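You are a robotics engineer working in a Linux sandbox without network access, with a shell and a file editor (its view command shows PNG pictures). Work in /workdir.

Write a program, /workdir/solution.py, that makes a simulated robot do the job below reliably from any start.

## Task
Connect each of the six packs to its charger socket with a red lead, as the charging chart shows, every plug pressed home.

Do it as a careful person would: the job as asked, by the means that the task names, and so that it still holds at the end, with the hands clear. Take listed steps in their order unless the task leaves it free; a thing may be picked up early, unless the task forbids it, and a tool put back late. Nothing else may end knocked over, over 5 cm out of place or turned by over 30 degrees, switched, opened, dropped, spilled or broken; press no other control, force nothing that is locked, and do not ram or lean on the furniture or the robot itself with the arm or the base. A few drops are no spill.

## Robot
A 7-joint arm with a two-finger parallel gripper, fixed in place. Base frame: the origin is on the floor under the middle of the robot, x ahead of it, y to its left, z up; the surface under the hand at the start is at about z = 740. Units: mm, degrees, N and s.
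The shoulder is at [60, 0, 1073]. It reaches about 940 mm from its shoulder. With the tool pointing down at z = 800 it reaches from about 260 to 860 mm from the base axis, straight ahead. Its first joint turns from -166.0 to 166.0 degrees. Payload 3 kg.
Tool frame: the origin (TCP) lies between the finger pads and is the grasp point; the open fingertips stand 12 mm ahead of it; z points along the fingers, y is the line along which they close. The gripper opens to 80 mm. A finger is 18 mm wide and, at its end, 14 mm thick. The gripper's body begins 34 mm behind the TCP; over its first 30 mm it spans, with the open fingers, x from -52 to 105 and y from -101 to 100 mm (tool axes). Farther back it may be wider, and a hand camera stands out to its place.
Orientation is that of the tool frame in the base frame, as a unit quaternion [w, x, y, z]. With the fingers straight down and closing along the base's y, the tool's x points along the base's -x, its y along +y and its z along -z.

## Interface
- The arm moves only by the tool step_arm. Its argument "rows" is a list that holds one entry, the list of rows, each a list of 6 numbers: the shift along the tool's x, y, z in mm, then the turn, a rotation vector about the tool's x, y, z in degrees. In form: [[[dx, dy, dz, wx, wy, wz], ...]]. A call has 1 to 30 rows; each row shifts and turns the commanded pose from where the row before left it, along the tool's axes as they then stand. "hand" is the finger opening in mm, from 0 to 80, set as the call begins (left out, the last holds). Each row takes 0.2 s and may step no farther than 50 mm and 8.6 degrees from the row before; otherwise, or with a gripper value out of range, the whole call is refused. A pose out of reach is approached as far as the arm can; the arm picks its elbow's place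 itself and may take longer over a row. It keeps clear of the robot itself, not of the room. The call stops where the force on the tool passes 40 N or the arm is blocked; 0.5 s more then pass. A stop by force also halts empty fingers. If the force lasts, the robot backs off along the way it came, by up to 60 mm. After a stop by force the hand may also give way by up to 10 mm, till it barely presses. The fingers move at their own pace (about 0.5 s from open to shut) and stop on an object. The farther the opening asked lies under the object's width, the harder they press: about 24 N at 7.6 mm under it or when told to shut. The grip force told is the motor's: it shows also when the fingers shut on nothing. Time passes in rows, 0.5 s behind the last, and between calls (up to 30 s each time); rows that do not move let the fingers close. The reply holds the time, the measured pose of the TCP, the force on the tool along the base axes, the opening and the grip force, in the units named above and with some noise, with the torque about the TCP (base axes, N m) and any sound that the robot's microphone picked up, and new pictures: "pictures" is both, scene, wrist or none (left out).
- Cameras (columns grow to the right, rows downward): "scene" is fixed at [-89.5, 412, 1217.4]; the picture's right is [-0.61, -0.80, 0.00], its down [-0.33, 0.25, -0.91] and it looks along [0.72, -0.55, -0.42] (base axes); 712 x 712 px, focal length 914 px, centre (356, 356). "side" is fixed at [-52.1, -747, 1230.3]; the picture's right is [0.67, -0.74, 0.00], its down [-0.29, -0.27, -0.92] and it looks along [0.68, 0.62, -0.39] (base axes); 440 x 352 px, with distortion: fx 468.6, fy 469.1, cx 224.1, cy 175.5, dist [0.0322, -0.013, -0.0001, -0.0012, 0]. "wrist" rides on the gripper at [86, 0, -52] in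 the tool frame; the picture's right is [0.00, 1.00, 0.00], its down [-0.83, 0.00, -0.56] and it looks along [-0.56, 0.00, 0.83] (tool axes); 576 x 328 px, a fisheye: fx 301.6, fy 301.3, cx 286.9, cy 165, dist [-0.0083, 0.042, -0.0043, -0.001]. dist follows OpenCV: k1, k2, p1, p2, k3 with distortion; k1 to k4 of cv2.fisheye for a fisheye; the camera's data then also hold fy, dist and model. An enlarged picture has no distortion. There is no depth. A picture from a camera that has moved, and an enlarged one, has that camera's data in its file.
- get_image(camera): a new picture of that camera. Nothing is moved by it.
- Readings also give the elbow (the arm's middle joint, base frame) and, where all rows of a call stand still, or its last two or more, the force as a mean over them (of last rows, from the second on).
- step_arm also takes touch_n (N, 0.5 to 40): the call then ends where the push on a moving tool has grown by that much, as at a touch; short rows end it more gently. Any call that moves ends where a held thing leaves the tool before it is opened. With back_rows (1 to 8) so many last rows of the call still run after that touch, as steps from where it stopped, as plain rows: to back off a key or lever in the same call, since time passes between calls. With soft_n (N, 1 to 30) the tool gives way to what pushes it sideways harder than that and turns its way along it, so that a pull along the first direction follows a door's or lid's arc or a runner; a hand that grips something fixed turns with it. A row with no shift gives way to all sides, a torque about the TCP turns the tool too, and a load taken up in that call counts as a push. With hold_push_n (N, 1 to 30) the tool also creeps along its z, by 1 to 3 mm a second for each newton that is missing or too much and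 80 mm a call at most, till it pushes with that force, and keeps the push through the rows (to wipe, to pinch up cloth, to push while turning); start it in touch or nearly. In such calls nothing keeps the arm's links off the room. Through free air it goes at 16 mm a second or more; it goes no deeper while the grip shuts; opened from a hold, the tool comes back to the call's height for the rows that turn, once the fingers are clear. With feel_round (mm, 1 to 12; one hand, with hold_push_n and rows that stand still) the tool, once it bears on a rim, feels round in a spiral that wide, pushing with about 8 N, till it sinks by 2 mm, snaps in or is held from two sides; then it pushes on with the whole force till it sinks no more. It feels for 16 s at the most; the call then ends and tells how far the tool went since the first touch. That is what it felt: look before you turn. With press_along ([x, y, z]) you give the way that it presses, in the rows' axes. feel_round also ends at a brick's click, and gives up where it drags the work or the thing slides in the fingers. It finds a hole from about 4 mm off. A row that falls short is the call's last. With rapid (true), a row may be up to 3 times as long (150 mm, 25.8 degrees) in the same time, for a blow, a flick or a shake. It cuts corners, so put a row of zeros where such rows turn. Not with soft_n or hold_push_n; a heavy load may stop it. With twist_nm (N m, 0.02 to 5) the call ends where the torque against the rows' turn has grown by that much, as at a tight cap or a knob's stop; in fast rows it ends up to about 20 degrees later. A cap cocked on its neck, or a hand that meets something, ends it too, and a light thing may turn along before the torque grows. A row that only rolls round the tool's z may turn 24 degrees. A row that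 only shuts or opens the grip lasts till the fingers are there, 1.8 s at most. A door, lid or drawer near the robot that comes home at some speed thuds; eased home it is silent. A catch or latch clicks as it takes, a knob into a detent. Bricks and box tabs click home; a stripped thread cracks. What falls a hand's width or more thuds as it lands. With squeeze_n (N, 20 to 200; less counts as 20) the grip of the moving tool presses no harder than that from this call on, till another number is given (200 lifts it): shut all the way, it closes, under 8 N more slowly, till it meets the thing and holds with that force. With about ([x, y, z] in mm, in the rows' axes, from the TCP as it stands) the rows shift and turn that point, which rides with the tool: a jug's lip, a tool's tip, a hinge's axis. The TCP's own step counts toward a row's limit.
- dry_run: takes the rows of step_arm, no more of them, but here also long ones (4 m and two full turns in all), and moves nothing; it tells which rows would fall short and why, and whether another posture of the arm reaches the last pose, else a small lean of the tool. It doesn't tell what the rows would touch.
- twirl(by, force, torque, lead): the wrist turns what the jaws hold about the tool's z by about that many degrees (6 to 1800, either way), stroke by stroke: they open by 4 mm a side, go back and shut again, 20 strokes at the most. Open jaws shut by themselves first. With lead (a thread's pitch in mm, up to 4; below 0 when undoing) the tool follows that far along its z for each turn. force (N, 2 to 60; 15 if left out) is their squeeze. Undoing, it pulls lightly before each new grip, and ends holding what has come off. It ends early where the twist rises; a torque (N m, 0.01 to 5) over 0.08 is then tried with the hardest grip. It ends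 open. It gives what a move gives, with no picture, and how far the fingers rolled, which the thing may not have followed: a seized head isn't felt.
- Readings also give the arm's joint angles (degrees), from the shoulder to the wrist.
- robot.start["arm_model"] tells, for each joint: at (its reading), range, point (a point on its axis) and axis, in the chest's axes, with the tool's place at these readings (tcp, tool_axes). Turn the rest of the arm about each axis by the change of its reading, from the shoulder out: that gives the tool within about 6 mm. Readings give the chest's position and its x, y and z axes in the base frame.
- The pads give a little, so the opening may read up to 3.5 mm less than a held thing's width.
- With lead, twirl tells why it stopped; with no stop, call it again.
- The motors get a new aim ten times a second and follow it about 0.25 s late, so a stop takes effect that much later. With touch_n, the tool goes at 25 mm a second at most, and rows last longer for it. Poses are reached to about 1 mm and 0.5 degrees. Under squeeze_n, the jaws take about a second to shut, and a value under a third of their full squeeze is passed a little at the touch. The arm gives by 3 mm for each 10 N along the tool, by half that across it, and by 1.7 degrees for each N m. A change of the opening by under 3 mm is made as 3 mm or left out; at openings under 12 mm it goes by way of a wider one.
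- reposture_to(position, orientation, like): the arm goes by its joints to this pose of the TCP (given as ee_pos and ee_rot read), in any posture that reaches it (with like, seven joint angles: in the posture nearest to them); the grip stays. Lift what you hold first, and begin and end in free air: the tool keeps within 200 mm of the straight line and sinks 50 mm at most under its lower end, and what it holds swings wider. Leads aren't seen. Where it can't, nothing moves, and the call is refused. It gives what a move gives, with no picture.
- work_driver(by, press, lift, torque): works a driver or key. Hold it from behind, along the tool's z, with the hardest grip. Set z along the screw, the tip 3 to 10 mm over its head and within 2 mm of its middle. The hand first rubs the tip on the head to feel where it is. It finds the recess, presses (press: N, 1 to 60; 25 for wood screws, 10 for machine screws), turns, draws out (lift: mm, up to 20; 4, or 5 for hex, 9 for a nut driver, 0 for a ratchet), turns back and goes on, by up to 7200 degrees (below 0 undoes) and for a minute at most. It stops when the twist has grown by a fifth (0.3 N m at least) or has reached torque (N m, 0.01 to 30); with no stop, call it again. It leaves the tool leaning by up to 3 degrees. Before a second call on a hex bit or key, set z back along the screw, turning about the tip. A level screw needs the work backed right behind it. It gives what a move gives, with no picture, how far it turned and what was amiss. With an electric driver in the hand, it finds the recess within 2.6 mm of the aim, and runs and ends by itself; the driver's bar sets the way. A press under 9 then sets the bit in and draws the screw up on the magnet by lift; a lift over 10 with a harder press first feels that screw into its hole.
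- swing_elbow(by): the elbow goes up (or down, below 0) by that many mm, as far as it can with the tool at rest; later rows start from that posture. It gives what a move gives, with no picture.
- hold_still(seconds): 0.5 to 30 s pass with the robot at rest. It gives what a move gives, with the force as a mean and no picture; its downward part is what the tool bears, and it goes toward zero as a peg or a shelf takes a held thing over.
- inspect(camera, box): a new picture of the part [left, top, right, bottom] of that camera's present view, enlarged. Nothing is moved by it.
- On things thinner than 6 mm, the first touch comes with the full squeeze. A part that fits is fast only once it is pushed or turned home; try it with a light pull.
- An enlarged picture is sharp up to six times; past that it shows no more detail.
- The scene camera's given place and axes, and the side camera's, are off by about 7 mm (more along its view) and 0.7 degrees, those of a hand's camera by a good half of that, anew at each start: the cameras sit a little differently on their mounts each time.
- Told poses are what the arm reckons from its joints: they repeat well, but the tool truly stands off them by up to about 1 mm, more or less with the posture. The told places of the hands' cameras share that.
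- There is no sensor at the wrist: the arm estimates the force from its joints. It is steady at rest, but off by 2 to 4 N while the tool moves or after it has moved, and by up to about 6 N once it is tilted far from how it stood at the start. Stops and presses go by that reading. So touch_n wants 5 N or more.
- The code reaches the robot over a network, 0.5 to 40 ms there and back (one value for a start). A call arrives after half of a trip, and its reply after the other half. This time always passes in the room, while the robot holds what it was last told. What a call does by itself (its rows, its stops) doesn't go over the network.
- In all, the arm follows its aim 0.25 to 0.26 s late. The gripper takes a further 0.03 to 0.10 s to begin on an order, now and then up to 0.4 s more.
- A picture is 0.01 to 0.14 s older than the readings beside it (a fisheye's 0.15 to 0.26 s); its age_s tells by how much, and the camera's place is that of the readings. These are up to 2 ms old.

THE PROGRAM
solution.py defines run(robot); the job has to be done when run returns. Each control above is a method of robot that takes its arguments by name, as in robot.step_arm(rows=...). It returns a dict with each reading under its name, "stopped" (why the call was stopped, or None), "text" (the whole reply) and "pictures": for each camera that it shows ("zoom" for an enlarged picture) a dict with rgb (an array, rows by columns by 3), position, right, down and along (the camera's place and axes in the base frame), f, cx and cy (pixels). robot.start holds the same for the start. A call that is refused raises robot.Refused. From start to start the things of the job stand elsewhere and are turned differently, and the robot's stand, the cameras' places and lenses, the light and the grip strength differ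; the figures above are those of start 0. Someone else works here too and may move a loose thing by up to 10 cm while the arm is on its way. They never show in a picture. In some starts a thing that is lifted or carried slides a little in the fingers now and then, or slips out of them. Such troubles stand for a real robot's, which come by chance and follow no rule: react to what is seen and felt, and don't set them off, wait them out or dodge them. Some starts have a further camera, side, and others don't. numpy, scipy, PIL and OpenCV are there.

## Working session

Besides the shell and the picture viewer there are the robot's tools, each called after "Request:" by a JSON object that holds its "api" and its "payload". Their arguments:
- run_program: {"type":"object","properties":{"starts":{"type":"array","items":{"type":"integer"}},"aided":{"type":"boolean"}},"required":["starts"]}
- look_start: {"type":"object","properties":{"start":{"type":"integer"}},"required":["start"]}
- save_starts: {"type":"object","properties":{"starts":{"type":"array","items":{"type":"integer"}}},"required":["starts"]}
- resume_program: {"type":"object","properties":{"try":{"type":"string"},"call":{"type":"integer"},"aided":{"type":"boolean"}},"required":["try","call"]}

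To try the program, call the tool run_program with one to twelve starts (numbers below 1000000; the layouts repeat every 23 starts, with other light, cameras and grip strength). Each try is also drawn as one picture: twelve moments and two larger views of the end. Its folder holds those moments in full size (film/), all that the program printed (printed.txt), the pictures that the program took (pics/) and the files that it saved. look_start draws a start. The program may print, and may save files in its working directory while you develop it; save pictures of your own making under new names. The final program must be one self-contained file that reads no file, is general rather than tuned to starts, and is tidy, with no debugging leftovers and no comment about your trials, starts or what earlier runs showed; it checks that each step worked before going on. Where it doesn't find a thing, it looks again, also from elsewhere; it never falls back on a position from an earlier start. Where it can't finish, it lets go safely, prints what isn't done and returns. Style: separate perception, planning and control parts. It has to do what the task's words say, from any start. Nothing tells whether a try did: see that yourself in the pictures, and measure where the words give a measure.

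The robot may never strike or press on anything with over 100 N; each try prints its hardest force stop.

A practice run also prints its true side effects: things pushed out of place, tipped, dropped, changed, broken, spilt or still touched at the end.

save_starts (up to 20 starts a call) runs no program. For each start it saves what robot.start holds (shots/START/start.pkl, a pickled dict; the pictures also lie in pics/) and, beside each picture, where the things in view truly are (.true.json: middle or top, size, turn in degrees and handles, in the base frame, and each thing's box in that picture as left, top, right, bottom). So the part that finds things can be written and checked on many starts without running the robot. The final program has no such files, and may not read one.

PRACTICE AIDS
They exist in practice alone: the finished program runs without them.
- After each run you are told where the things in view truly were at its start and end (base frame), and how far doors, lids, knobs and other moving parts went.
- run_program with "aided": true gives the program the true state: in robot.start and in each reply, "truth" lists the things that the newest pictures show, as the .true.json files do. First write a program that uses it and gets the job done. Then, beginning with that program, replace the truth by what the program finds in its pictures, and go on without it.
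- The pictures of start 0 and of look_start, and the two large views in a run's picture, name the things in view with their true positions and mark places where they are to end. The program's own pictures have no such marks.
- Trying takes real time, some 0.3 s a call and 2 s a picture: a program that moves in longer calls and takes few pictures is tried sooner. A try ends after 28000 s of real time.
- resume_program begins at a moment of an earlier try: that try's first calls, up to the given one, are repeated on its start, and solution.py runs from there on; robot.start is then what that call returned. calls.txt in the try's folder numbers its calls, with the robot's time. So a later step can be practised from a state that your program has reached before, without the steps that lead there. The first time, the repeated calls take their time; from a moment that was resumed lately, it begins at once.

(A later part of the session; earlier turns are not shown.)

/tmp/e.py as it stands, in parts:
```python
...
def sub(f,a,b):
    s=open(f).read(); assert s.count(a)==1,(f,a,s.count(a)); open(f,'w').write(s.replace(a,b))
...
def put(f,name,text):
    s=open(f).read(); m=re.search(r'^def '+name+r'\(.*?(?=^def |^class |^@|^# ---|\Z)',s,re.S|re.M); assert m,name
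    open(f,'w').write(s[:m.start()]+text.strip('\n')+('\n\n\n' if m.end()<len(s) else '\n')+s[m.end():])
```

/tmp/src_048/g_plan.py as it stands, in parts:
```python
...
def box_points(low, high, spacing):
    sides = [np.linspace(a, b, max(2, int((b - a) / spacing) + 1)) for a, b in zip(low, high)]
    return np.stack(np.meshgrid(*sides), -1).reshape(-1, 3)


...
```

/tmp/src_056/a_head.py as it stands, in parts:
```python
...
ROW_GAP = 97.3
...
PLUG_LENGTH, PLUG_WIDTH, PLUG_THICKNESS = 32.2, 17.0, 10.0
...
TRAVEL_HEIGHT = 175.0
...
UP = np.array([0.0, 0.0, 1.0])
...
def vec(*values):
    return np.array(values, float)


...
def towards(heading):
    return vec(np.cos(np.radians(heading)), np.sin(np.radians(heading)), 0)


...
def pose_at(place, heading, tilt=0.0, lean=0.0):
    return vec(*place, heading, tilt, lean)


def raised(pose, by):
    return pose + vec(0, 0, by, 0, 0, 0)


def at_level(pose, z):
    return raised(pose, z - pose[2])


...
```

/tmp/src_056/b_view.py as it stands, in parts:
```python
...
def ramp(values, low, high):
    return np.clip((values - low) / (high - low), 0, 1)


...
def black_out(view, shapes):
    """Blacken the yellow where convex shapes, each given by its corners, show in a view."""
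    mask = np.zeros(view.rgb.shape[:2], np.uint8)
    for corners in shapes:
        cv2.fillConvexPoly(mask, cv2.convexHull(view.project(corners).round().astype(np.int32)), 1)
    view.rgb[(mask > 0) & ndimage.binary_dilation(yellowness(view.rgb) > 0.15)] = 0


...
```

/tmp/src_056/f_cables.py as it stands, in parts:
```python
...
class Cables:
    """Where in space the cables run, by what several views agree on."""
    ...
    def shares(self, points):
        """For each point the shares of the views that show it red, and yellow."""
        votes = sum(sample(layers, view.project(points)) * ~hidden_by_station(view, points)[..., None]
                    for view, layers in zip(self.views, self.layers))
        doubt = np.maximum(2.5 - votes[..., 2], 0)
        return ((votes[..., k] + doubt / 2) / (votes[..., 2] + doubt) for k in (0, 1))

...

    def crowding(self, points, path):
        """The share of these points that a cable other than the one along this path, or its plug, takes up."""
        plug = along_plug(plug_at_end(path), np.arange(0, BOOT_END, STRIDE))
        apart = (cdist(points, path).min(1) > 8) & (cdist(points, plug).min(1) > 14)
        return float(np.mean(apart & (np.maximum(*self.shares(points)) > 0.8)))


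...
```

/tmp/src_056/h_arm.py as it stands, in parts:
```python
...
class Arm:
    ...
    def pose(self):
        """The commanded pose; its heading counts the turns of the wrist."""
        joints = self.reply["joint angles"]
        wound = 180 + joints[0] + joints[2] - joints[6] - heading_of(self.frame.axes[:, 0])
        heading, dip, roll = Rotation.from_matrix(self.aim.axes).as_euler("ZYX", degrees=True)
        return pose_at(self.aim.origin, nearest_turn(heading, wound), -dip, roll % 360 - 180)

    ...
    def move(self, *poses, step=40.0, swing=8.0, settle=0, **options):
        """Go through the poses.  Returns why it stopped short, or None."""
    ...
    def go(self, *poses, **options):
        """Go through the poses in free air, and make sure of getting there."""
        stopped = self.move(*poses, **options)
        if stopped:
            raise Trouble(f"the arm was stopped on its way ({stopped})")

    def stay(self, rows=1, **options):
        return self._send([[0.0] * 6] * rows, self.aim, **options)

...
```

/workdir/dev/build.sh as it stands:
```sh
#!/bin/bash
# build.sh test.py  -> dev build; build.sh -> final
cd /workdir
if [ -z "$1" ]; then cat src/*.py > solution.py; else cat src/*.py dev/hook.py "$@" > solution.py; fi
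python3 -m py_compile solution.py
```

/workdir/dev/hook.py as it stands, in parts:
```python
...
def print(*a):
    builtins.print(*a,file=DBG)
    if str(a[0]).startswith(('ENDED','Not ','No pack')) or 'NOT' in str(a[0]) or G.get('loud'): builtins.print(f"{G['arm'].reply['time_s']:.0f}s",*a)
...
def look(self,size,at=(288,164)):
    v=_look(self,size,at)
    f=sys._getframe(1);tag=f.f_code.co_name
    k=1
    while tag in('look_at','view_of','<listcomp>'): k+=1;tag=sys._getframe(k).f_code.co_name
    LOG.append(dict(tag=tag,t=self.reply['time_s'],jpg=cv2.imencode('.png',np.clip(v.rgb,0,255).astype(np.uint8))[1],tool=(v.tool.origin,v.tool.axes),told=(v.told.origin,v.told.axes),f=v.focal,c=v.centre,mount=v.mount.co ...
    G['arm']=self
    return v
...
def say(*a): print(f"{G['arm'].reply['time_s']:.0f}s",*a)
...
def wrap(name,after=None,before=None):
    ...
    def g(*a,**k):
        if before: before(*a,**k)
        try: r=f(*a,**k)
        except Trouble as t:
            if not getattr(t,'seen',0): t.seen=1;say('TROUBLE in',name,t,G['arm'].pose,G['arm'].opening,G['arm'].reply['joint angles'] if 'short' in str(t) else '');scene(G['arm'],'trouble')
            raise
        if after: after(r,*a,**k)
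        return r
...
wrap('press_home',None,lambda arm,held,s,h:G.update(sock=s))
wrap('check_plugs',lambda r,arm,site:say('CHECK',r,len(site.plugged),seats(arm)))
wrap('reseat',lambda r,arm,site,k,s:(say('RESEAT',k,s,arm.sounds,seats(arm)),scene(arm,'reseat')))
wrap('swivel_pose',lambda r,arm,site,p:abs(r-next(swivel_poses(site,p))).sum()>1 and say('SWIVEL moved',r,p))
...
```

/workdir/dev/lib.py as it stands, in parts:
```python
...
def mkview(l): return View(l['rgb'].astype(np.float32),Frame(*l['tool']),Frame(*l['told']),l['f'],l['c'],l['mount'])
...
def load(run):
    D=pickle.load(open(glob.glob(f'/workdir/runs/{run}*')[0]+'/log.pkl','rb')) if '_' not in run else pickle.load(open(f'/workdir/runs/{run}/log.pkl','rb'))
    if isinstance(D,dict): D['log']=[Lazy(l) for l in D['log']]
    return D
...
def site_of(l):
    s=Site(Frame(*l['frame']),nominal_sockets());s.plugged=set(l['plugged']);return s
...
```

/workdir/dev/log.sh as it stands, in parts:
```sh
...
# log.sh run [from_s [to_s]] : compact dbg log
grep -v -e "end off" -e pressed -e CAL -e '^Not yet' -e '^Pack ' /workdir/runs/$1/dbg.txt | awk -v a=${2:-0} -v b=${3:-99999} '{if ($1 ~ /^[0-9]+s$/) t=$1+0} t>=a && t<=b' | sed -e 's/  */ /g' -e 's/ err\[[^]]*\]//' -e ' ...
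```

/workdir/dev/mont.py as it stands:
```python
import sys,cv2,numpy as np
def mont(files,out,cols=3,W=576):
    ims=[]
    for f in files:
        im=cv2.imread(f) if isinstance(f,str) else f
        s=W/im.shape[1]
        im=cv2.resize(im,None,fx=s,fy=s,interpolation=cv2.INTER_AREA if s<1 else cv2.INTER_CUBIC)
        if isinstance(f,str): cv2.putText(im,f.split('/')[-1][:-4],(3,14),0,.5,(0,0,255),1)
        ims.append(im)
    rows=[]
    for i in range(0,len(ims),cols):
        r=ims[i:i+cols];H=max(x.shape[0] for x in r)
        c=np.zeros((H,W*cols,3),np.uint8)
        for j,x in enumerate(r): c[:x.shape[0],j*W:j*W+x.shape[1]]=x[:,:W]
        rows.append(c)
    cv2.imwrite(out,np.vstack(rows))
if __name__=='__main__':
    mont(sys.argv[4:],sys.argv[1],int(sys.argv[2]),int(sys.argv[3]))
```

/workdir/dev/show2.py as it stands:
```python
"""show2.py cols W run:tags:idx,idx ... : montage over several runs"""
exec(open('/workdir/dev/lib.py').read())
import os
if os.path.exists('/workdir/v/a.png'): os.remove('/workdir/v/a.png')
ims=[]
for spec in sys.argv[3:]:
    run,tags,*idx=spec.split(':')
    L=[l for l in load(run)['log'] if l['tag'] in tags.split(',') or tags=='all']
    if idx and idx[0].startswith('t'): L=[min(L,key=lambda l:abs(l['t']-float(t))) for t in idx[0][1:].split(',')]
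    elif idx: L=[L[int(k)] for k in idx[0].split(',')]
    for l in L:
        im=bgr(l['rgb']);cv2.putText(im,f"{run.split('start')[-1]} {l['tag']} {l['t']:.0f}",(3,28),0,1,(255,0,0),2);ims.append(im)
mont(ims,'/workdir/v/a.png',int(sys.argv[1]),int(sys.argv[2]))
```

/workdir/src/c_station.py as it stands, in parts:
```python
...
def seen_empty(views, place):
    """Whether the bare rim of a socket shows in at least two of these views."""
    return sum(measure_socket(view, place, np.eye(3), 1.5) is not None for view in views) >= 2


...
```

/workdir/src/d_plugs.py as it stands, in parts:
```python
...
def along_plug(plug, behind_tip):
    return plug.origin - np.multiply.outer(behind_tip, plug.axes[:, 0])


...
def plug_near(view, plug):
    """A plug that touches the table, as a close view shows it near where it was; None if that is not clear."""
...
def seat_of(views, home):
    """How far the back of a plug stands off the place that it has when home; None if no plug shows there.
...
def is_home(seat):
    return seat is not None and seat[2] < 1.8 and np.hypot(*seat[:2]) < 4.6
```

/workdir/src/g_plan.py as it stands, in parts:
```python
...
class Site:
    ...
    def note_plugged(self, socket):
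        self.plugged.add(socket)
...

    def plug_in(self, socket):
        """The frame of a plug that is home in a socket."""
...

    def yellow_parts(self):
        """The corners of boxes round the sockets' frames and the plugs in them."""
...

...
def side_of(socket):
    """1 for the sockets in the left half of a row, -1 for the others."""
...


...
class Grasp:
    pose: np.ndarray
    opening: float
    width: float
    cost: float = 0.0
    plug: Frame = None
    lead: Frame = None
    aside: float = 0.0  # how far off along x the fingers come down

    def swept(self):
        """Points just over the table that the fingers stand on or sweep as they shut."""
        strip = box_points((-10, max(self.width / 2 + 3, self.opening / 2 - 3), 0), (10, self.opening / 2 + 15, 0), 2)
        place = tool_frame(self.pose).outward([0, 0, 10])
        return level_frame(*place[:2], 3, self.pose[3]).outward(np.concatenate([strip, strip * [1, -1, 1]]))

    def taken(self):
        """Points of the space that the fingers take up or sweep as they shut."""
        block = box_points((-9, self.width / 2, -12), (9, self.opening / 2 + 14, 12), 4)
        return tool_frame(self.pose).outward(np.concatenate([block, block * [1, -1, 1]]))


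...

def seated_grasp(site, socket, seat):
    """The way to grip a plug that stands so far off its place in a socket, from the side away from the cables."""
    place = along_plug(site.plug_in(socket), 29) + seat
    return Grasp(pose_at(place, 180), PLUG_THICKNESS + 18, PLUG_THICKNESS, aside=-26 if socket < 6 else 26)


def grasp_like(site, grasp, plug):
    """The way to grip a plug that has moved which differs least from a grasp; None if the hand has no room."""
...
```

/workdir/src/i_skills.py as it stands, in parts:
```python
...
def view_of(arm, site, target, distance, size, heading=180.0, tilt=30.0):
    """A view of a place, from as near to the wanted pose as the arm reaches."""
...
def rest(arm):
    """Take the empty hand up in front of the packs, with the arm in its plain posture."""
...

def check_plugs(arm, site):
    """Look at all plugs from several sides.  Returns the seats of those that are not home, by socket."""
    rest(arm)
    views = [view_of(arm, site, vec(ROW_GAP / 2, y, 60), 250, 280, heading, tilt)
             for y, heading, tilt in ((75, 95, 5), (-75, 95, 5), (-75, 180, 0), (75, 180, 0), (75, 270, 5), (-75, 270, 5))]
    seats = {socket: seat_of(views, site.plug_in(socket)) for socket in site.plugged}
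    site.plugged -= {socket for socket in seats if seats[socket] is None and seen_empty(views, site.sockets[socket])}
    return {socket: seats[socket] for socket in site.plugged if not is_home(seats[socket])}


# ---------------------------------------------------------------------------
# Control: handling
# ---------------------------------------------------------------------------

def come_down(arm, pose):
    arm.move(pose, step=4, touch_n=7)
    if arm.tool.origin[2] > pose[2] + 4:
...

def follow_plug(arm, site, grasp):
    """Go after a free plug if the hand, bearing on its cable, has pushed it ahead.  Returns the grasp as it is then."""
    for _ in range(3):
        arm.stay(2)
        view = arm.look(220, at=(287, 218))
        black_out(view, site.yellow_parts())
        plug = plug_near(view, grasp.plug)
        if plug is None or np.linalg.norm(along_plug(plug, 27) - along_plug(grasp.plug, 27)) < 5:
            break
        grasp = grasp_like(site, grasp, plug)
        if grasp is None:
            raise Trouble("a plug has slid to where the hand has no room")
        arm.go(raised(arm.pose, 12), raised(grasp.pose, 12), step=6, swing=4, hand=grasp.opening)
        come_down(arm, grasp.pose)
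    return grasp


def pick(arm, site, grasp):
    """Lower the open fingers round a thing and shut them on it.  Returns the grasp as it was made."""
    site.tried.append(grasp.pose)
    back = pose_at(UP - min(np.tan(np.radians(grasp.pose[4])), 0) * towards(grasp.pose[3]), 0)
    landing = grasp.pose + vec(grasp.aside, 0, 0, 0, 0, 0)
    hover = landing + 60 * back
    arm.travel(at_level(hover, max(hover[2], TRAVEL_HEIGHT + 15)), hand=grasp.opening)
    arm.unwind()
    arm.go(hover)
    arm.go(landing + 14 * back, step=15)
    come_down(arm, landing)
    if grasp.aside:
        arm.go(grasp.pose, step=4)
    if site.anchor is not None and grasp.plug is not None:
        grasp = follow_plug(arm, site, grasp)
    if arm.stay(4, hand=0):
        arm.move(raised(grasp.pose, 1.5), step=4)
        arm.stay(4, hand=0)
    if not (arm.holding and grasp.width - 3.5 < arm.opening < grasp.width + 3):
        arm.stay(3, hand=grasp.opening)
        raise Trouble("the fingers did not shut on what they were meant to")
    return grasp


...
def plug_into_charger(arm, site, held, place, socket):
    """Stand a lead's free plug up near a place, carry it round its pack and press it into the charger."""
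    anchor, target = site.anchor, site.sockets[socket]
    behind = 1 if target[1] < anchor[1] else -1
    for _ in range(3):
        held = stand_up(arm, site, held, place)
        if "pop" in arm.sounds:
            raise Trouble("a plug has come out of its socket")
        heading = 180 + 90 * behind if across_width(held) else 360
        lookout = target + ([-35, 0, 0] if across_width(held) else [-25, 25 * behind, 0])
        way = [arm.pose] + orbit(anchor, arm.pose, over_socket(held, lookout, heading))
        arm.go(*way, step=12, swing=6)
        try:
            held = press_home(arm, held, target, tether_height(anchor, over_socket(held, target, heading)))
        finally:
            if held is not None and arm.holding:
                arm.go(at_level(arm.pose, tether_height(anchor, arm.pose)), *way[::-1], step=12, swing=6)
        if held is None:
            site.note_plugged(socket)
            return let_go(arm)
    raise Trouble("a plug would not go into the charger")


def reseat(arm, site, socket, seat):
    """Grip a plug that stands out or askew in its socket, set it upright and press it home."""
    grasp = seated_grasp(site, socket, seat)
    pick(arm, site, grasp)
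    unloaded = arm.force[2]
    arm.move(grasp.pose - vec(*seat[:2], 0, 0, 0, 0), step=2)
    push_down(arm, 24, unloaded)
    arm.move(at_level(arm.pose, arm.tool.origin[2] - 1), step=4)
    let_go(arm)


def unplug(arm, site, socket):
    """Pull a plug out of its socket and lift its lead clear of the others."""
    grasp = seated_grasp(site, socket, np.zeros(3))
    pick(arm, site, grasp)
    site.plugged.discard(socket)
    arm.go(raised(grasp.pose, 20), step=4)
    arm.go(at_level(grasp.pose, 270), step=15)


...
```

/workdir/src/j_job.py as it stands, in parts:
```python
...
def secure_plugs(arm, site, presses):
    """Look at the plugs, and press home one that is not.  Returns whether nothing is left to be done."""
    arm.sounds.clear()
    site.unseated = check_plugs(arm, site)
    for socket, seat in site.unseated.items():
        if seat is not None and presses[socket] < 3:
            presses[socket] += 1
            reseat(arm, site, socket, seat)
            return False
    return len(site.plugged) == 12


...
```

Request:
{"api": "run_program", "payload": {"starts": [118,129,125,130], "aided": true}}

```text
start 118: the program ran to its end; ended at 1781 s after 1341 calls; force stops 0; side effects: none; picture: runs/057_start118/film.png
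truly, at the start (base frame, mm): charging lead middle [692.0, 113.0, 743.0]; yellow plug middle [762.0, 37.0, 745.0], turned -123.0 degrees; yellow plug middle [581.0, 140.0, 745.0], turned -120.0 degrees; charging lead middle [669.0, 202.0, 743.0]; yellow plug middle [772.0, 202.0, 745.0], turned -90.0 degrees; yellow plug middle [566.0, 202.0, 745.0], turned -90.0 degrees; charging lead middle [713.0, 289.0, 743.0]; yellow plug middle [815.0, 301.0, 745.0], turned -84.0 degrees; yellow plug middle [610.0, 278.0, 745.0], turned -84.0 degrees; charging lead middle [598.0, -237.0, 746.0]; yellow plug middle [696.0, -254.0, 745.0], turned -105.0 degrees; yellow plug middle [496.0, -201.0, 745.0], turned -105.0 degrees; charging lead middle [658.0, -258.0, 743.0]; yellow plug middle [761.0, -268.0, 745.0], turned -96.0 degrees; yellow plug middle [556.0, -248.0, 745.0], turned -96.0 degrees; charging lead middle [689.0, -319.0, 743.0]
truly, at the end (base frame, mm): charging lead middle [610.0, 65.0, 840.0]; yellow plug middle [569.0, 32.0, 784.0], turned -179.0 degrees; yellow plug middle [666.0, 82.0, 802.0], turned 179.0 degrees; charging lead middle [625.0, -64.0, 828.0]; yellow plug middle [667.0, -118.0, 802.0], turned 0.0 degrees; yellow plug middle [569.0, -18.0, 784.0], turned 1.0 degrees; charging lead middle [631.0, 43.0, 834.0]; yellow plug middle [666.0, -18.0, 802.0], turned -180.0 degrees; yellow plug middle [569.0, 82.0, 784.0], turned 1.0 degrees; charging lead middle [631.0, -19.0, 826.0]; yellow plug middle [666.0, 32.0, 802.0], turned -2.0 degrees; yellow plug middle [569.0, -68.0, 784.0], turned 179.0 degrees; charging lead middle [613.0, -108.0, 825.0]; yellow plug middle [569.0, -168.0, 784.0], turned 0.0 degrees; yellow plug middle [666.0, -68.0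, 802.0], turned 0.0 degrees; charging lead middle [609.0, -138.0, 843.0]
1505s Not yet: a plug has come out of its socket.
END 12 {}  p1:0.1/1 p2:0.1/0 p3:0.1/1 p4:0.1/1 p6:0.1/1 c1:-0.1/2 c2:-0.1/1 c3:-0.1/0 c4:-0.1/1 c5:-0.1/0

start 129: the program ran to its end; ended at 1483 s after 1116 calls; force stops 0; side effects: none; picture: runs/057_start129/film.png
truly, at the start (base frame, mm): charging lead middle [639.0, -9.0, 745.0]; yellow plug middle [742.0, -10.0, 745.0], turned -90.0 degrees; yellow plug middle [536.0, -9.0, 745.0], turned -90.0 degrees; charging lead middle [613.0, 49.0, 743.0]; yellow plug middle [718.0, 61.0, 745.0], turned -82.0 degrees; yellow plug middle [509.0, 37.0, 745.0], turned -81.0 degrees; charging lead middle [644.0, 137.0, 743.0]; yellow plug middle [747.0, 160.0, 745.0], turned -76.0 degrees; yellow plug middle [541.0, 115.0, 745.0], turned -76.0 degrees; charging lead middle [680.0, -357.0, 746.0]; yellow plug middle [764.0, -313.0, 745.0], turned -74.0 degrees; yellow plug middle [565.0, -366.0, 745.0], turned -75.0 degrees; charging lead middle [687.0, -390.0, 743.0]; yellow plug middle [784.0, -356.0, 745.0], turned -71.0 degrees; yellow plug middle [590.0, -424.0, 745.0], turned -71.0 degrees; charging lead middle [707.0, -483.0, 743.0]
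truly, at the end (base frame, mm): charging lead middle [634.0, -208.0, 826.0]; yellow plug middle [666.0, -268.0, 802.0], turned -179.0 degrees; yellow plug middle [569.0, -168.0, 784.0], turned 1.0 degrees; charging lead middle [630.0, -109.0, 834.0]; yellow plug middle [665.0, -169.0, 803.0], turned -178.0 degrees; yellow plug middle [569.0, -68.0, 784.0], turned 0.0 degrees; charging lead middle [604.0, -86.0, 839.0]; yellow plug middle [667.0, -68.0, 802.0], turned 0.0 degrees; yellow plug middle [569.0, -118.0, 784.0], turned 1.0 degrees; charging lead middle [621.0, -271.0, 839.0]; yellow plug middle [569.0, -268.0, 784.0], turned 0.0 degrees; yellow plug middle [667.0, -318.0, 802.0], turned 0.0 degrees; charging lead middle [613.0, -161.0, 835.0]; yellow plug middle [569.0, -218.0, 784.0], turned -1.0 degrees; yellow plug middle [666.0, -119.0, 803.0], turned 1.0 degrees; charging lead middle [631.0, -277.0, 832.0]
1316s Not yet: a plug has slid to where the hand has no room.
END 12 {}  p1:0.6/1 p2:0.6/1 p3:0.6/1 p4:0.6/0 p5:0.6/0 c1:0.6/0 c2:1.6/1 c3:1.6/5 c5:0.6/2 c6:0.6/1

start 125: the program ran to its end; ended at 1990 s after 1496 calls; force stops 3, the hardest at 40 N; side effects: none; picture: runs/057_start125/film.png
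truly, at the start (base frame, mm): charging lead middle [380.0, 453.0, 746.0]; yellow plug middle [457.0, 522.0, 745.0], turned -48.0 degrees; yellow plug middle [304.0, 384.0, 745.0], turned -48.0 degrees; charging lead middle [457.0, 507.0, 750.0]; yellow plug middle [537.0, 565.0, 745.0], turned -46.0 degrees; yellow plug middle [388.0, 423.0, 745.0], turned -46.0 degrees; charging lead middle [338.0, 563.0, 743.0]; yellow plug middle [392.0, 651.0, 745.0], turned -31.0 degrees; yellow plug middle [285.0, 475.0, 745.0], turned -31.0 degrees; charging lead middle [738.0, 259.0, 744.0]; yellow plug middle [820.0, 328.0, 745.0], turned -49.0 degrees; yellow plug middle [664.0, 193.0, 745.0], turned -49.0 degrees; charging lead middle [743.0, 196.0, 743.0]; yellow plug middle [819.0, 266.0, 745.0], turned -47.0 degrees; yellow plug middle [667.0, 127.0, 745.0], turned -47.0 degrees; charging lead middle [687.0, 111.0, 747.0]
truly, at the end (base frame, mm): charging lead middle [561.0, 327.0, 826.0]; yellow plug middle [626.0, 316.0, 803.0], turned -135.0 degrees; yellow plug middle [486.0, 319.0, 784.0], turned 46.0 degrees; charging lead middle [477.0, 386.0, 836.0]; yellow plug middle [415.0, 390.0, 784.0], turned -133.0 degrees; yellow plug middle [555.0, 388.0, 802.0], turned 44.0 degrees; charging lead middle [462.0, 401.0, 842.0]; yellow plug middle [484.0, 458.0, 802.0], turned 46.0 degrees; yellow plug middle [451.0, 354.0, 784.0], turned 44.0 degrees; charging lead middle [544.0, 357.0, 820.0]; yellow plug middle [523.0, 285.0, 785.0], turned 45.0 degrees; yellow plug middle [521.0, 422.0, 803.0], turned -135.0 degrees; charging lead middle [601.0, 249.0, 836.0]; yellow plug middle [557.0, 249.0, 785.0], turned 46.0 degrees; yellow plug middle [661.0, 282.0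, 802.0], turned 45.0 degrees; charging lead middle [596.0, 262.0, 805.0]
613s Not yet: a plug has slid to where the hand has no room.
1484s Not yet: the fingers did not shut on what they were meant to.
1522s Not yet: the fingers did not shut on what they were meant to.
1571s Not yet: the arm was stopped on its way (stopped in row 3: the force on the tool passed its limit at 40 N (the readings are from after the stop); the commanded pose is now the measured one).
1960s Not yet: the fingers did not shut on what they were meant to.
1990s Pack 6 from the left, charger socket 4: NOT connected.
END 11 {}  p1:-0.1/1 p2:-0.1/1 p3:-0.1/1 p4:0.9/9 p5:0.9/4 c1:-0.2/1 c2:0.8/8 c3:-0.2/1 c5:0.8/5 c6:-0.2/1

start 130: the program ran to its end; ended at 1841 s after 1373 calls; force stops 2, the hardest at 40 N; side effects: none; picture: runs/057_start130/film.png
truly, at the start (base frame, mm): charging lead middle [603.0, 138.0, 743.0]; yellow plug middle [699.0, 120.0, 745.0], turned -93.0 degrees; yellow plug middle [494.0, 132.0, 745.0], turned -93.0 degrees; charging lead middle [550.0, 210.0, 743.0]; yellow plug middle [651.0, 226.0, 745.0], turned -81.0 degrees; yellow plug middle [448.0, 195.0, 745.0], turned -81.0 degrees; charging lead middle [576.0, 283.0, 743.0]; yellow plug middle [678.0, 285.0, 745.0], turned -89.0 degrees; yellow plug middle [472.0, 280.0, 745.0], turned -89.0 degrees; charging lead middle [533.0, -257.0, 747.0]; yellow plug middle [430.0, -266.0, 745.0], turned -84.0 degrees; charging lead middle [648.0, -280.0, 751.0]; yellow plug middle [751.0, -285.0, 745.0], turned -93.0 degrees; yellow plug middle [545.0, -274.0, 745.0], turned -93.0 degrees; charging lead middle [614.0, -347.0, 743.0]; yellow plug middle [717.0, -341.0, 745.0], turned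 -87.0 degrees
truly, at the end (base frame, mm): charging lead middle [558.0, -131.0, 839.0]; yellow plug middle [615.0, -168.0, 803.0], turned -179.0 degrees; yellow plug middle [519.0, -118.0, 784.0], turned 2.0 degrees; charging lead middle [587.0, -64.0, 818.0]; yellow plug middle [616.0, -119.0, 802.0], turned -179.0 degrees; yellow plug middle [520.0, -18.0, 784.0], turned 1.0 degrees; charging lead middle [580.0, 42.0, 839.0]; yellow plug middle [616.0, -18.0, 802.0], turned -178.0 degrees; yellow plug middle [520.0, 81.0, 785.0], turned 0.0 degrees; charging lead middle [565.0, -11.0, 828.0]; yellow plug middle [519.0, -68.0, 784.0], turned 1.0 degrees; yellow plug middle [616.0, 33.0, 802.0], turned 0.0 degrees; charging lead middle [573.0, 47.0, 842.0]; yellow plug middle [617.0, 82.0, 802.0], turned 0.0 degrees; yellow plug middle [519.0, 32.0, 784.0], turned -1.0 degrees; charging lead middle [571.0, -107.0, 823.0]
859s Not yet: the fingers did not shut on what they were meant to.
END 12 {}  p1:1.5/4 p2:0.5/1 p3:0.5/2 p4:0.5/1 p5:0.5/0 c1:0.5/0 c2:0.5/3 c3:0.5/1 c5:0.5/2 c6:1.5/5
```

```bash
cd /workdir; for r in 118 129 125 130; do echo == $r; grep -E "near|TILTED|RESEAT|CHECK|RAKED|DRAWN|TROUBLE|HEARD|STOP|UNPL|PACK|CHARGER" runs/057_start$r/dbg.txt | sed -e 's/  */ /g' -e 's/ [pc][1-6]:[-0-9.]*\/[0-3]\b//g' -e 's/\([0-9]\)\.[0-9]*\([] ]\)/\1\2/g' -e 's/\[ /[/g' -e 's/ \]/]/g' -e 's/TROUBLE in /!/' -e 's/ tilt[0-9]*//' -e 's/\(!\S* .\{22\}\)[^[]*/\1/' -e 's/STOP \(.\{28\}\)[^[]*/STOP \1/' | awk '/near off[0-4] /{printf " n%s",substr($3,4);next} /PACK|CHARGER/{printf " %s", $0; next} {printf "\n%s",$0}'; echo; done
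```

```text
== 118
 130s PACK 4
181s DRAWN [-136 18 175 162 -0 -0] n2 254s CHARGER 2 371s PACK 3 n2 451s CHARGER 5 560s PACK 1 n2 638s CHARGER 3 753s PACK 6 n1 837s CHARGER 4
864s RAKED [-6 174 17 270 44 0] 1021s PACK 2
1072s DRAWN [-102 177 175 135 0 0] n2 1172s CHARGER 1 1283s PACK 5 n1 1367s CHARGER 6
1391s CHECK {} 12
1409s TILTED 4 [10 -0 0]
1423s HEARD ['pop'] let_go secure_plugs [87 -72 175 180 -0 -0]
1423s TILTED 10 [-9 2 0] c4:0.9/5
1443s CHECK {} 11 c4:0.9/5
1478s near none
1486s HEARD ['pop'] go carry_round [-89 -68 128 225 0 0]
1505s !plug_into_charger a plug has come out of[-110 -77 60 225 15 0] 9 
1535s CHECK {} 10
1566s near none 1616s CHARGER 5
1648s near none 1707s CHARGER 4
1733s CHECK {11: array([-5 , 0 , 0])} 12
1755s RESEAT 11 [-5 0 0] []
1775s CHECK {} 12
== 129
 154s PACK 3 n1 246s CHARGER 5 364s PACK 4
415s DRAWN [-139 11 175 164 -0 0] n3 488s CHARGER 2 600s PACK 1 n1 679s CHARGER 3 794s PACK 6 n2 873s CHARGER 4 990s PACK 2 c2:0.6/4
1038s DRAWN [-132 133 175 156 -0 0] n1 1146s CHARGER 1 c2:0.6/4
1174s RAKED [-18 -162 20 90 44 0] 1281s PACK 5 c2:0.6/4
1312s near off6 [-85 -146 13] h-137 p23 r75 err[0 -0 -0]
1316s near off5 [-83 -142 12] h-139 p16 r-95 err[0 -0 -0]
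1316s !pick a plug has slid to whe[-81 -142 25 222 24 -0] 26  n1 1401s CHARGER 6 c2:0.6/4
1425s CHECK {} 12 c2:0.6/4
1443s TILTED 5 [8 5 0]
1458s TILTED 7 [-6 -7 0] c3:1.6/5
1478s CHECK {} 12 c3:1.6/5
== 125
 132s PACK 3 n1 218s CHARGER 5 329s PACK 4
380s DRAWN [-125 23 175 158 -0 -0] n1 458s CHARGER 2 574s PACK 1
604s near off11 [113 254 15] h54 p32 r55 err[-0 -0 1]
609s near off15 [125 263 11] h54 p14 r90 err[0 -0 0]
613s near off6 [127 258 9] h58 p-0 r102 err[-0 0 0]
613s !pick a plug has slid to whe[119 257 22 83 32 -12] 33  n3
669s STOP stand_up g stopped in row 8:[-154 147 34 128 -29 -0] [2 -1 0] 9.2 716s CHARGER 3 836s PACK 6 n0 914s CHARGER 4 1023s PACK 2
1070s DRAWN [-133 125 175 159 0 0] n2 1162s CHARGER 1 1271s PACK 5 n1 1372s CHARGER 6
1395s CHECK {} 12
1413s TILTED 3 [7 -6 0]
1427s HEARD ['pop'] let_go secure_plugs [88 -20 175 180 -0 0]
1427s TILTED 9 [-8 4 0] c5:0.8/6
1447s CHECK {} 11 c5:0.8/6
1479s near none
1480s STOP pick g stopped in row 1: the[51 -0 66 135 -12 -12] [-3 -0 3] 6.1
1484s !pick the fingers did not sh[54 -1 64 135 -12 -12] 23 
1519s near none
1522s !pick the fingers did not sh[61 -5 66 100 0 0] 32 
1571s STOP go set_down stopped in row 3[-87 -35 52 135 -0 -0] [1 -0 5] 3.9
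1571s !draw_forward the arm was stopped on[-87 -35 52 135 -0 -0] 3 
1639s HEARD ['pop'] let_go set_down [-129 -179 175 202 0 -0]
1639s DRAWN [-129 -179 175 202 0 -0]
1642s HEARD ['pop'] rest check_plugs [-85 -89 310 180 25 0]
1649s HEARD ['thud', 'thud'] go travel [45 115 218 95 5 0]
1662s CHECK {} 9 p4:0.9/9 p5:0.9/4 c2:0.8/8 c5:0.8/5
1685s CHECK {} 9 p4:0.9/9 p5:0.9/4 c2:0.8/8 c5:0.8/5 n1 1765s CHARGER 6 p4:0.9/9 p5:0.9/4 c2:0.8/8 c5:0.8/5 1920s PACK 6 p4:0.9/9 p5:0.9/4 c2:0.8/8 c5:0.8/5
1960s !pick the fingers did not sh[51 -85 56 328 -0 -0] 21 
1985s CHECK {} 11 p4:0.9/9 p5:0.9/4 c2:0.8/8 c5:0.8/5
== 130
 137s PACK 3 n1 221s CHARGER 5 339s PACK 4
389s DRAWN [-128 22 175 159 0 0] n1 466s CHARGER 2 578s PACK 1 n3 684s CHARGER 3 815s PACK 2 c2:0.5/4
859s !pick the fingers did not sh[-11 182 39 102 0 -0] 22 
892s near none 976s CHARGER 1 c2:0.5/4 1085s PACK 6 c2:0.5/4 n2 1163s CHARGER 4 c2:0.5/4
1221s STOP come_down pick stopped in ro[-188 -71 16 213 19 0] [3 0 -0] 16.8
1222s STOP pick g stopped in row 1: the[-189 -71 15 213 20 0] [2 0 -0] 16.8 1340s PACK 5 c2:0.5/4 n2 1419s CHARGER 6 c2:0.5/4
1442s CHECK {} 12 c2:0.5/4
1462s TILTED 0 [8 -5 0] p1:1.5/4 c2:0.5/4
1478s HEARD ['pop'] let_go secure_plugs [87 -71 175 180 -0 0]
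1478s TILTED 10 [-9 3 0] p1:1.5/4 c6:1.5/4
1497s CHECK {} 11 p1:1.5/4 c6:1.5/4
1535s HEARD ['pop'] go carry_round [-87 -65 111 225 -0 0]
1545s DRAWN [-97 -72 175 225 -0 0]
1565s CHECK {} 10 p1:1.5/4 c6:1.5/4 n1 1670s CHARGER 5 p1:1.5/4 c6:1.5/6
1726s DRAWN [-91 -29 175 134 -0 -0] n0 1812s CHARGER 4 p1:1.5/4 c6:1.5/5
1835s CHECK {} 12 p1:1.5/4 c6:1.5/5
```

```bash
cd /workdir && python3 - <<'E'
exec(open('/workdir/dev/lib.py').read())
for run,a,b in (('057_start118',1412,1425),('057_start125',1416,1429),('057_start130',1467,1480),('057_start129',1447,1460)):
    D=load(run)
    for j in D['joints']:
        if a<j[0]<b: print(f"{j[0]:.1f}",j[1],j[2].round(0),j[4].round(0),j[5])
    print()
E
python3 dev/show2.py 4 400 057_start118:check_plugs:t1381,1391,1433,1443 057_start130:check_plugs:t1432,1442,1487,1497 057_start125:check_plugs:t1385,1395,1437,1447
```

```text
1412.2 pick [123. -75.  86. 180.  -0.  -0.] [0. 1. 1.] 28.5
1413.5 pick [123. -75.  72. 180.  -0.  -0.] [-0. -0.  0.] 28.5
1415.5 pick [ 97. -75.  72. 180.  -0.  -0.] [ 5. -1. -1.] 28.5
1417.0 g [ 97. -75.  72. 180.  -0.  -0.] [ 3. -0. -0.] 9.6
1418.8 connect_all [ 88. -72.  73. 180.  -0.  -0.] [18. -4. -1.] 9.6
1420.5 secure_plugs [ 88. -72.  73. 180.  -0.  -0.] [ 2. -2.  0.] 25.2
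1421.9 let_go [ 88. -72. 103. 180.  -0.  -0.] [ 0. -1. -3.] 25.5
1423.2 secure_plugs [ 88. -72. 175. 180.  -0.  -0.] [-0. -1. -1.] 25.5
1424.0 check_plugs [ 88. -72. 175. 180.  -0.  -0.] [ 0. -1. -1.] 25.5

1416.2 pick [123. -25.  86. 180.  -0.   0.] [-0. -0.  2.] 28.2
1417.5 pick [123. -25.  72. 180.  -0.   0.] [ 1. -0.  1.] 28.2
1419.5 pick [ 97. -25.  72. 180.  -0.   0.] [ 5. -0.  1.] 28.2
1421.0 g [ 97. -25.  72. 180.  -0.   0.] [ 5. -2.  1.] 9.4
1422.7 connect_all [ 88. -20.  73. 180.  -0.   0.] [ 24. -11.  -3.] 9.4
1424.4 secure_plugs [ 88. -20.  73. 180.  -0.   0.] [ 3. -1.  1.] 25.2
1425.7 let_go [ 88. -20. 103. 180.  -0.   0.] [ 0. -0. -4.] 25.3
1427.2 secure_plugs [ 88. -20. 175. 180.  -0.   0.] [ 1. -0.  0.] 25.3
1427.9 check_plugs [ 88. -20. 175. 180.  -0.   0.] [ 1. -0.  0.] 25.3

1467.3 pick [123. -75.  72. 180.  -0.   0.] [ 2.  1. -0.] 28.4
1469.2 pick [ 97. -75.  72. 180.  -0.   0.] [ 8.  1. -2.] 28.8
1471.1 g [ 97. -75.  72. 180.  -0.   0.] [ 7.  1. -2.] 9.6
1472.9 connect_all [ 88. -72.  73. 180.  -0.   0.] [24. -5. -2.] 9.6
1475.0 secure_plugs [ 88. -72.  73. 180.  -0.   0.] [ 6. -0.  1.] 24.8
1476.4 let_go [ 88. -72. 103. 180.  -0.   0.] [ 3.  1. -5.] 25.2
1477.7 secure_plugs [ 88. -72. 175. 180.  -0.   0.] [ 3.  1. -2.] 25.2
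1478.5 check_plugs [ 88. -72. 175. 180.  -0.   0.] [ 3.  1. -2.] 25.2

1448.0 pick [123.  75.  72. 180.  -0.  -0.] [ 1. -0.  3.] 28.4
1449.9 pick [ 97.  75.  72. 180.  -0.  -0.] [ 5. -1.  3.] 28.3
1451.4 g [ 97.  75.  72. 180.  -0.  -0.] [4. 1. 3.] 9.4
1453.2 connect_all [ 91.  67.  73. 180.  -0.  -0.] [17. 14. -1.] 9.5
1455.3 secure_plugs [ 91.  67.  73. 180.  -0.  -0.] [ 4. -1.  2.] 25.2
1456.7 let_go [ 91.  67. 103. 180.  -0.  -0.] [ 4. -0. -9.] 25.4
1458.0 secure_plugs [ 91.  67. 175. 180.  -0.  -0.] [1. 0. 0.] 25.4
1458.8 check_plugs [ 91.  67. 175. 180.  -0.  -0.] [1. 0. 0.] 25.4
```

View /workdir/v/a.png

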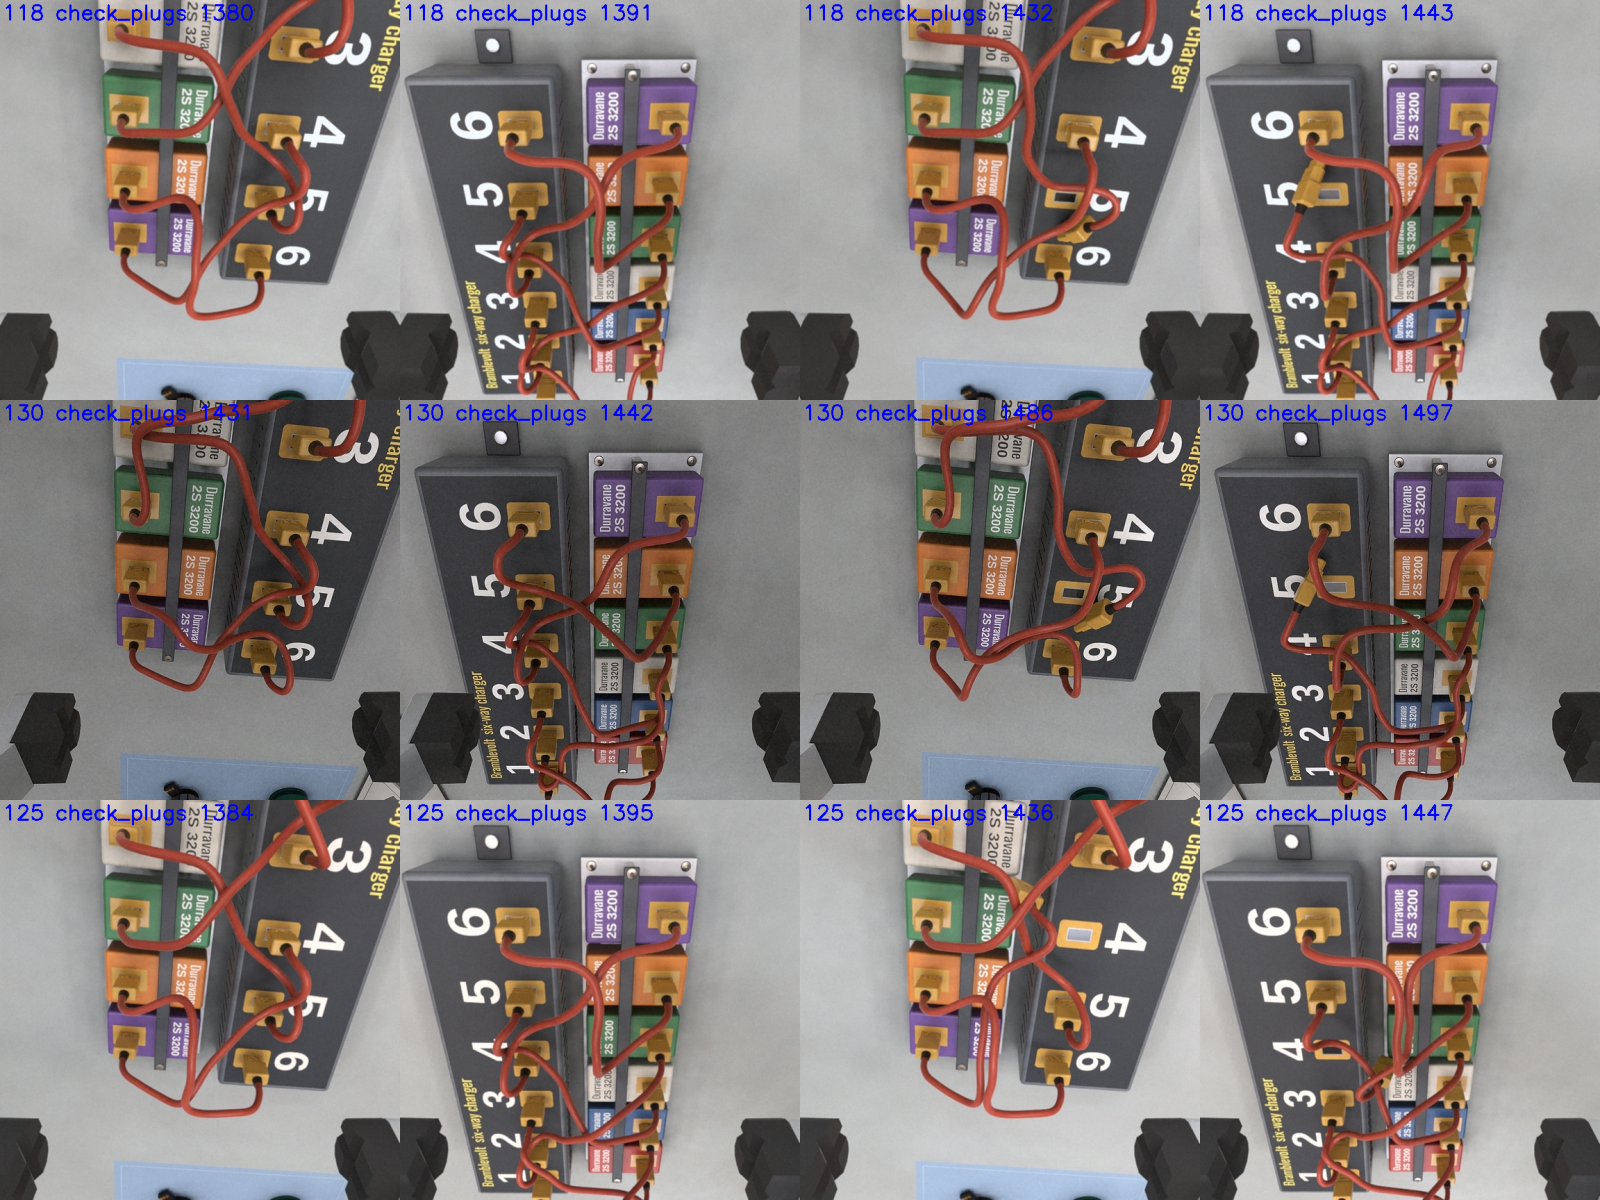

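```bash
cd /workdir && ls runs/057_start118 && head -5 runs/057_start118/calls.txt && python3 - <<'E'
exec(open('dev/e.py').read())
f='src/g_plan.py'
sub(f,"    aside: float = 0.0  # how far off along x the fingers come down\n","")
sub(f,'''    def taken(self):
        """Points of the space that the fingers take up or sweep as they shut."""
        block = box_points((-9, self.width / 2, -12), (9, self.opening / 2 + 14, 12), 4)''','''    def taken(self, length=24):
        """Points of the space that this length of the fingers takes up, or sweeps as they shut."""
        block = box_points((-9, self.width / 2, 12 - length), (9, self.opening / 2 + 14, 12), 4)''')
put(f,'seated_grasp','''
def seated_grasps(site, socket, seat):
    """The ways to grip a plug that stands so far off its place in a socket: across its width, and its thickness."""
    place = along_plug(site.plug_in(socket), 29) + seat
    return [Grasp(pose_at(place, heading), width + 13, width)
            for heading, width in ((180 + 90 * side_of(socket), PLUG_WIDTH), (180, PLUG_THICKNESS))]
''')
f='src/i_skills.py'
sub(f,'''    landing = grasp.pose + vec(grasp.aside, 0, 0, 0, 0, 0)
    hover = landing + 60 * back
''','''    hover = grasp.pose + 60 * back
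''')
sub(f,'''    arm.go(landing + 14 * back, step=15)
    come_down(arm, landing)
    if grasp.aside:
        arm.go(grasp.pose, step=4)
''','''    arm.go(grasp.pose + 14 * back, step=15)
    come_down(arm, grasp.pose)
''')
put(f,'follow_plug','''
def follow_plug(arm, site, grasp):
    """Go after a free plug if the hand, bearing on its cable, has pushed it ahead.  Returns the grasp as it is then."""
    for _ in range(3):
        arm.stay(2)
        view = arm.look(220, at=(287, 218))
        black_out(view, site.yellow_parts())
        plug = plug_near(view, grasp.plug)
        moved = plug is not None and np.linalg.norm(along_plug(plug, 27) - along_plug(grasp.plug, 27)) > 5.5
        better = grasp_like(site, grasp, plug) if moved else None
        if better is None:
            break
        grasp = better
        arm.go(raised(arm.pose, 12), raised(grasp.pose, 12), step=6, swing=4, hand=grasp.opening)
        come_down(arm, grasp.pose)
    return grasp
''')
put(f,'let_go','''
def let_go(arm, ahead=0, wide=0):
    """Open the fingers a little and take the hand up.

    A cable may catch on the pads: where there is room, the hand first draws ahead, or opens wide on the way."""
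    opening = min(arm.opening + 16, 80)
    if arm.stay(3, hand=opening):
        arm.stay(3, hand=opening)
    aside = arm.pose + pose_at(ahead * (towards(arm.pose[3]) + UP / 4), 0)
    arm.go(aside, raised(aside, 30), step=10 - ahead / 4)
    if wide > opening:
        arm.stay(3, hand=wide)
    arm.move(at_level(arm.pose, max(arm.pose[2], TRAVEL_HEIGHT)), step=20)
''')
sub(f,"raised(aside, 30), step=10 - ahead / 4)","raised(aside, 30), step=8)")
sub(f,'''            site.note_plugged(socket)
            return let_go(arm)''','''            site.note_plugged(socket)
            return let_go(arm, ahead=22 if heading == 360 else 0)''')
put(f,'check_plugs','''
def check_plugs(arm, site):
    """Look at all plugs from several sides, and note those that are out or not home.  Returns the views."""
    rest(arm)
    sides = ((75, 95, 5), (-75, 95, 5), (-75, 180, 0), (75, 180, 0), (75, 270, 5), (-75, 270, 5))
    views = [view_of(arm, site, vec(ROW_GAP / 2, y, 60), 250, 280, heading, tilt) for y, heading, tilt in sides]
    seats = {socket: seat_of(views, site.plug_in(socket)) for socket in site.plugged}
    site.plugged -= {socket for socket in seats if seats[socket] is None and seen_empty(views, site.sockets[socket])}
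    site.unseated = {socket: seats[socket] for socket in site.plugged if not is_home(seats[socket])}
    return views


# ---------------------------------------------------------------------------
# Control: handling
# ---------------------------------------------------------------------------
''') if False else None
s=open(f).read()
a=s.index('def check_plugs');b=s.index('# ----',a)
s=s[:a]+'''def check_plugs(arm, site):
    """Look at all plugs from several sides, and note those that are out or not home.  Returns the views."""
    rest(arm)
    sides = ((75, 95, 5), (-75, 95, 5), (-75, 180, 0), (75, 180, 0), (75, 270, 5), (-75, 270, 5))
    views = [view_of(arm, site, vec(ROW_GAP / 2, y, 60), 250, 280, heading, tilt) for y, heading, tilt in sides]
    seats = {socket: seat_of(views, site.plug_in(socket)) for socket in site.plugged}
    site.plugged -= {socket for socket in seats if seats[socket] is None and seen_empty(views, site.sockets[socket])}
    site.unseated = {socket: seats[socket] for socket in site.plugged if not is_home(seats[socket])}
    return views


'''+s[b:]
open(f,'w').write(s)
sub(f,'''def reseat(arm, site, socket, seat):
    """Grip a plug that stands out or askew in its socket, set it upright and press it home."""
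    grasp = seated_grasp(site, socket, seat)
''','''def reseat(arm, site, cables, socket, seat):
    """Grip a plug that stands out or askew, with the fingers clear of the cables; set it upright and press it home."""
    grasp = min(seated_grasps(site, socket, seat), key=lambda grasp: cables.filling(grasp.taken(60)))
''')
sub(f,"grasp = seated_grasp(site, socket, np.zeros(3))","grasp = seated_grasps(site, socket, np.zeros(3))[0]")
f='src/f_cables.py'
sub(f,'''    def crowding(''','''    def filling(self, points):
        """The share of these points that cables take up."""
        red, _ = self.shares(points)
        return float(np.mean(ramp(red, 0.65, 0.85)))

    def crowding(''')
f='src/j_job.py'
sub(f,'''    site.unseated = check_plugs(arm, site)
    for socket, seat''','''    views = check_plugs(arm, site)
    for socket, seat''')
sub(f,"reseat(arm, site, socket, seat)","reseat(arm, site, Cables(views), socket, seat)")
sub(f,"        site.unseated = check_plugs(arm, site)","        check_plugs(arm, site)")
f='dev/hook.py'
sub(f,"say('CHECK',r,len","say('CHECK',site.unseated,len")
sub(f,"wrap('reseat',lambda r,arm,site,k,s:","wrap('reseat',lambda r,arm,site,c,k,s:")
E
cat > /tmp/t3.py <<'E'
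exec(open('/workdir/dev/lib.py').read())
for run,t in (('057_start118',1392),('057_start130',1443),('057_start125',1396),('056_start111',1675),('056_start113',1603)):
    D=load(run);L=[l for l in D['log'] if l['tag']=='check_plugs' and l['t']<t][-6:]
    c=Cables([mkview(l) for l in L]);s=site_of(L[0])
    print(run,[tuple(round(1000*c.filling(g.taken(60))) for g in seated_grasps(s,k,np.zeros(3))) for k in range(12)])
E
python3 /tmp/t3.py
```

```text
calls.txt
dbg.txt
film
film.png
log.pkl
pics
printed.txt
solution.py
1 2.2 s step_arm
2 2.2 s inspect
3 4.1 s step_arm
4 4.1 s inspect
5 7.5 s step_arm
057_start118 [(38, 11), (16, 6), (10, 0), (8, 0), (5, 1), (11, 0), (6, 6), (18, 39), (12, 25), (13, 37), (16, 30), (10, 2)]
057_start130 [(17, 13), (8, 0), (28, 14), (5, 16), (5, 2), (12, 0), (0, 10), (34, 32), (1, 16), (16, 35), (27, 45), (4, 15)]
057_start125 [(16, 33), (16, 18), (5, 0), (8, 0), (4, 2), (9, 0), (10, 3), (3, 21), (9, 21), (13, 35), (20, 35), (8, 2)]
056_start111 [(7, 21), (32, 15), (7, 0), (10, 0), (6, 1), (9, 0), (1, 17), (32, 67), (12, 42), (9, 13), (5, 20), (6, 4)]
056_start113 [(18, 4), (7, 2), (3, 7), (13, 4), (7, 4), (8, 0), (10, 2), (18, 40), (12, 34), (5, 14), (40, 21), (7, 5)]
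```

```bash
cd /workdir && cat > dev/t_a.py <<'E'
FORCED=set()
_sp=secure_plugs
def secure_plugs(arm,site,presses):
    done=_sp(arm,site,presses)
    if done and not FORCED:
        FORCED.add('tilt');rng=np.random.default_rng(int(arm.reply['time_s']*10))
        G['cables']=Cables(G['views'])
        for k in (rng.integers(6),7+rng.integers(4)):
            reseat(arm,site,G['cables'],k,np.zeros(3))
        raise SystemExit
    return done
wrap('check_plugs',lambda r,*a:G.update(views=r))
_ca=connect_all
def connect_all(*a):
    with suppress(SystemExit): _ca(*a)
E
dev/build.sh dev/t_a.py
```

```text
(no output)
```

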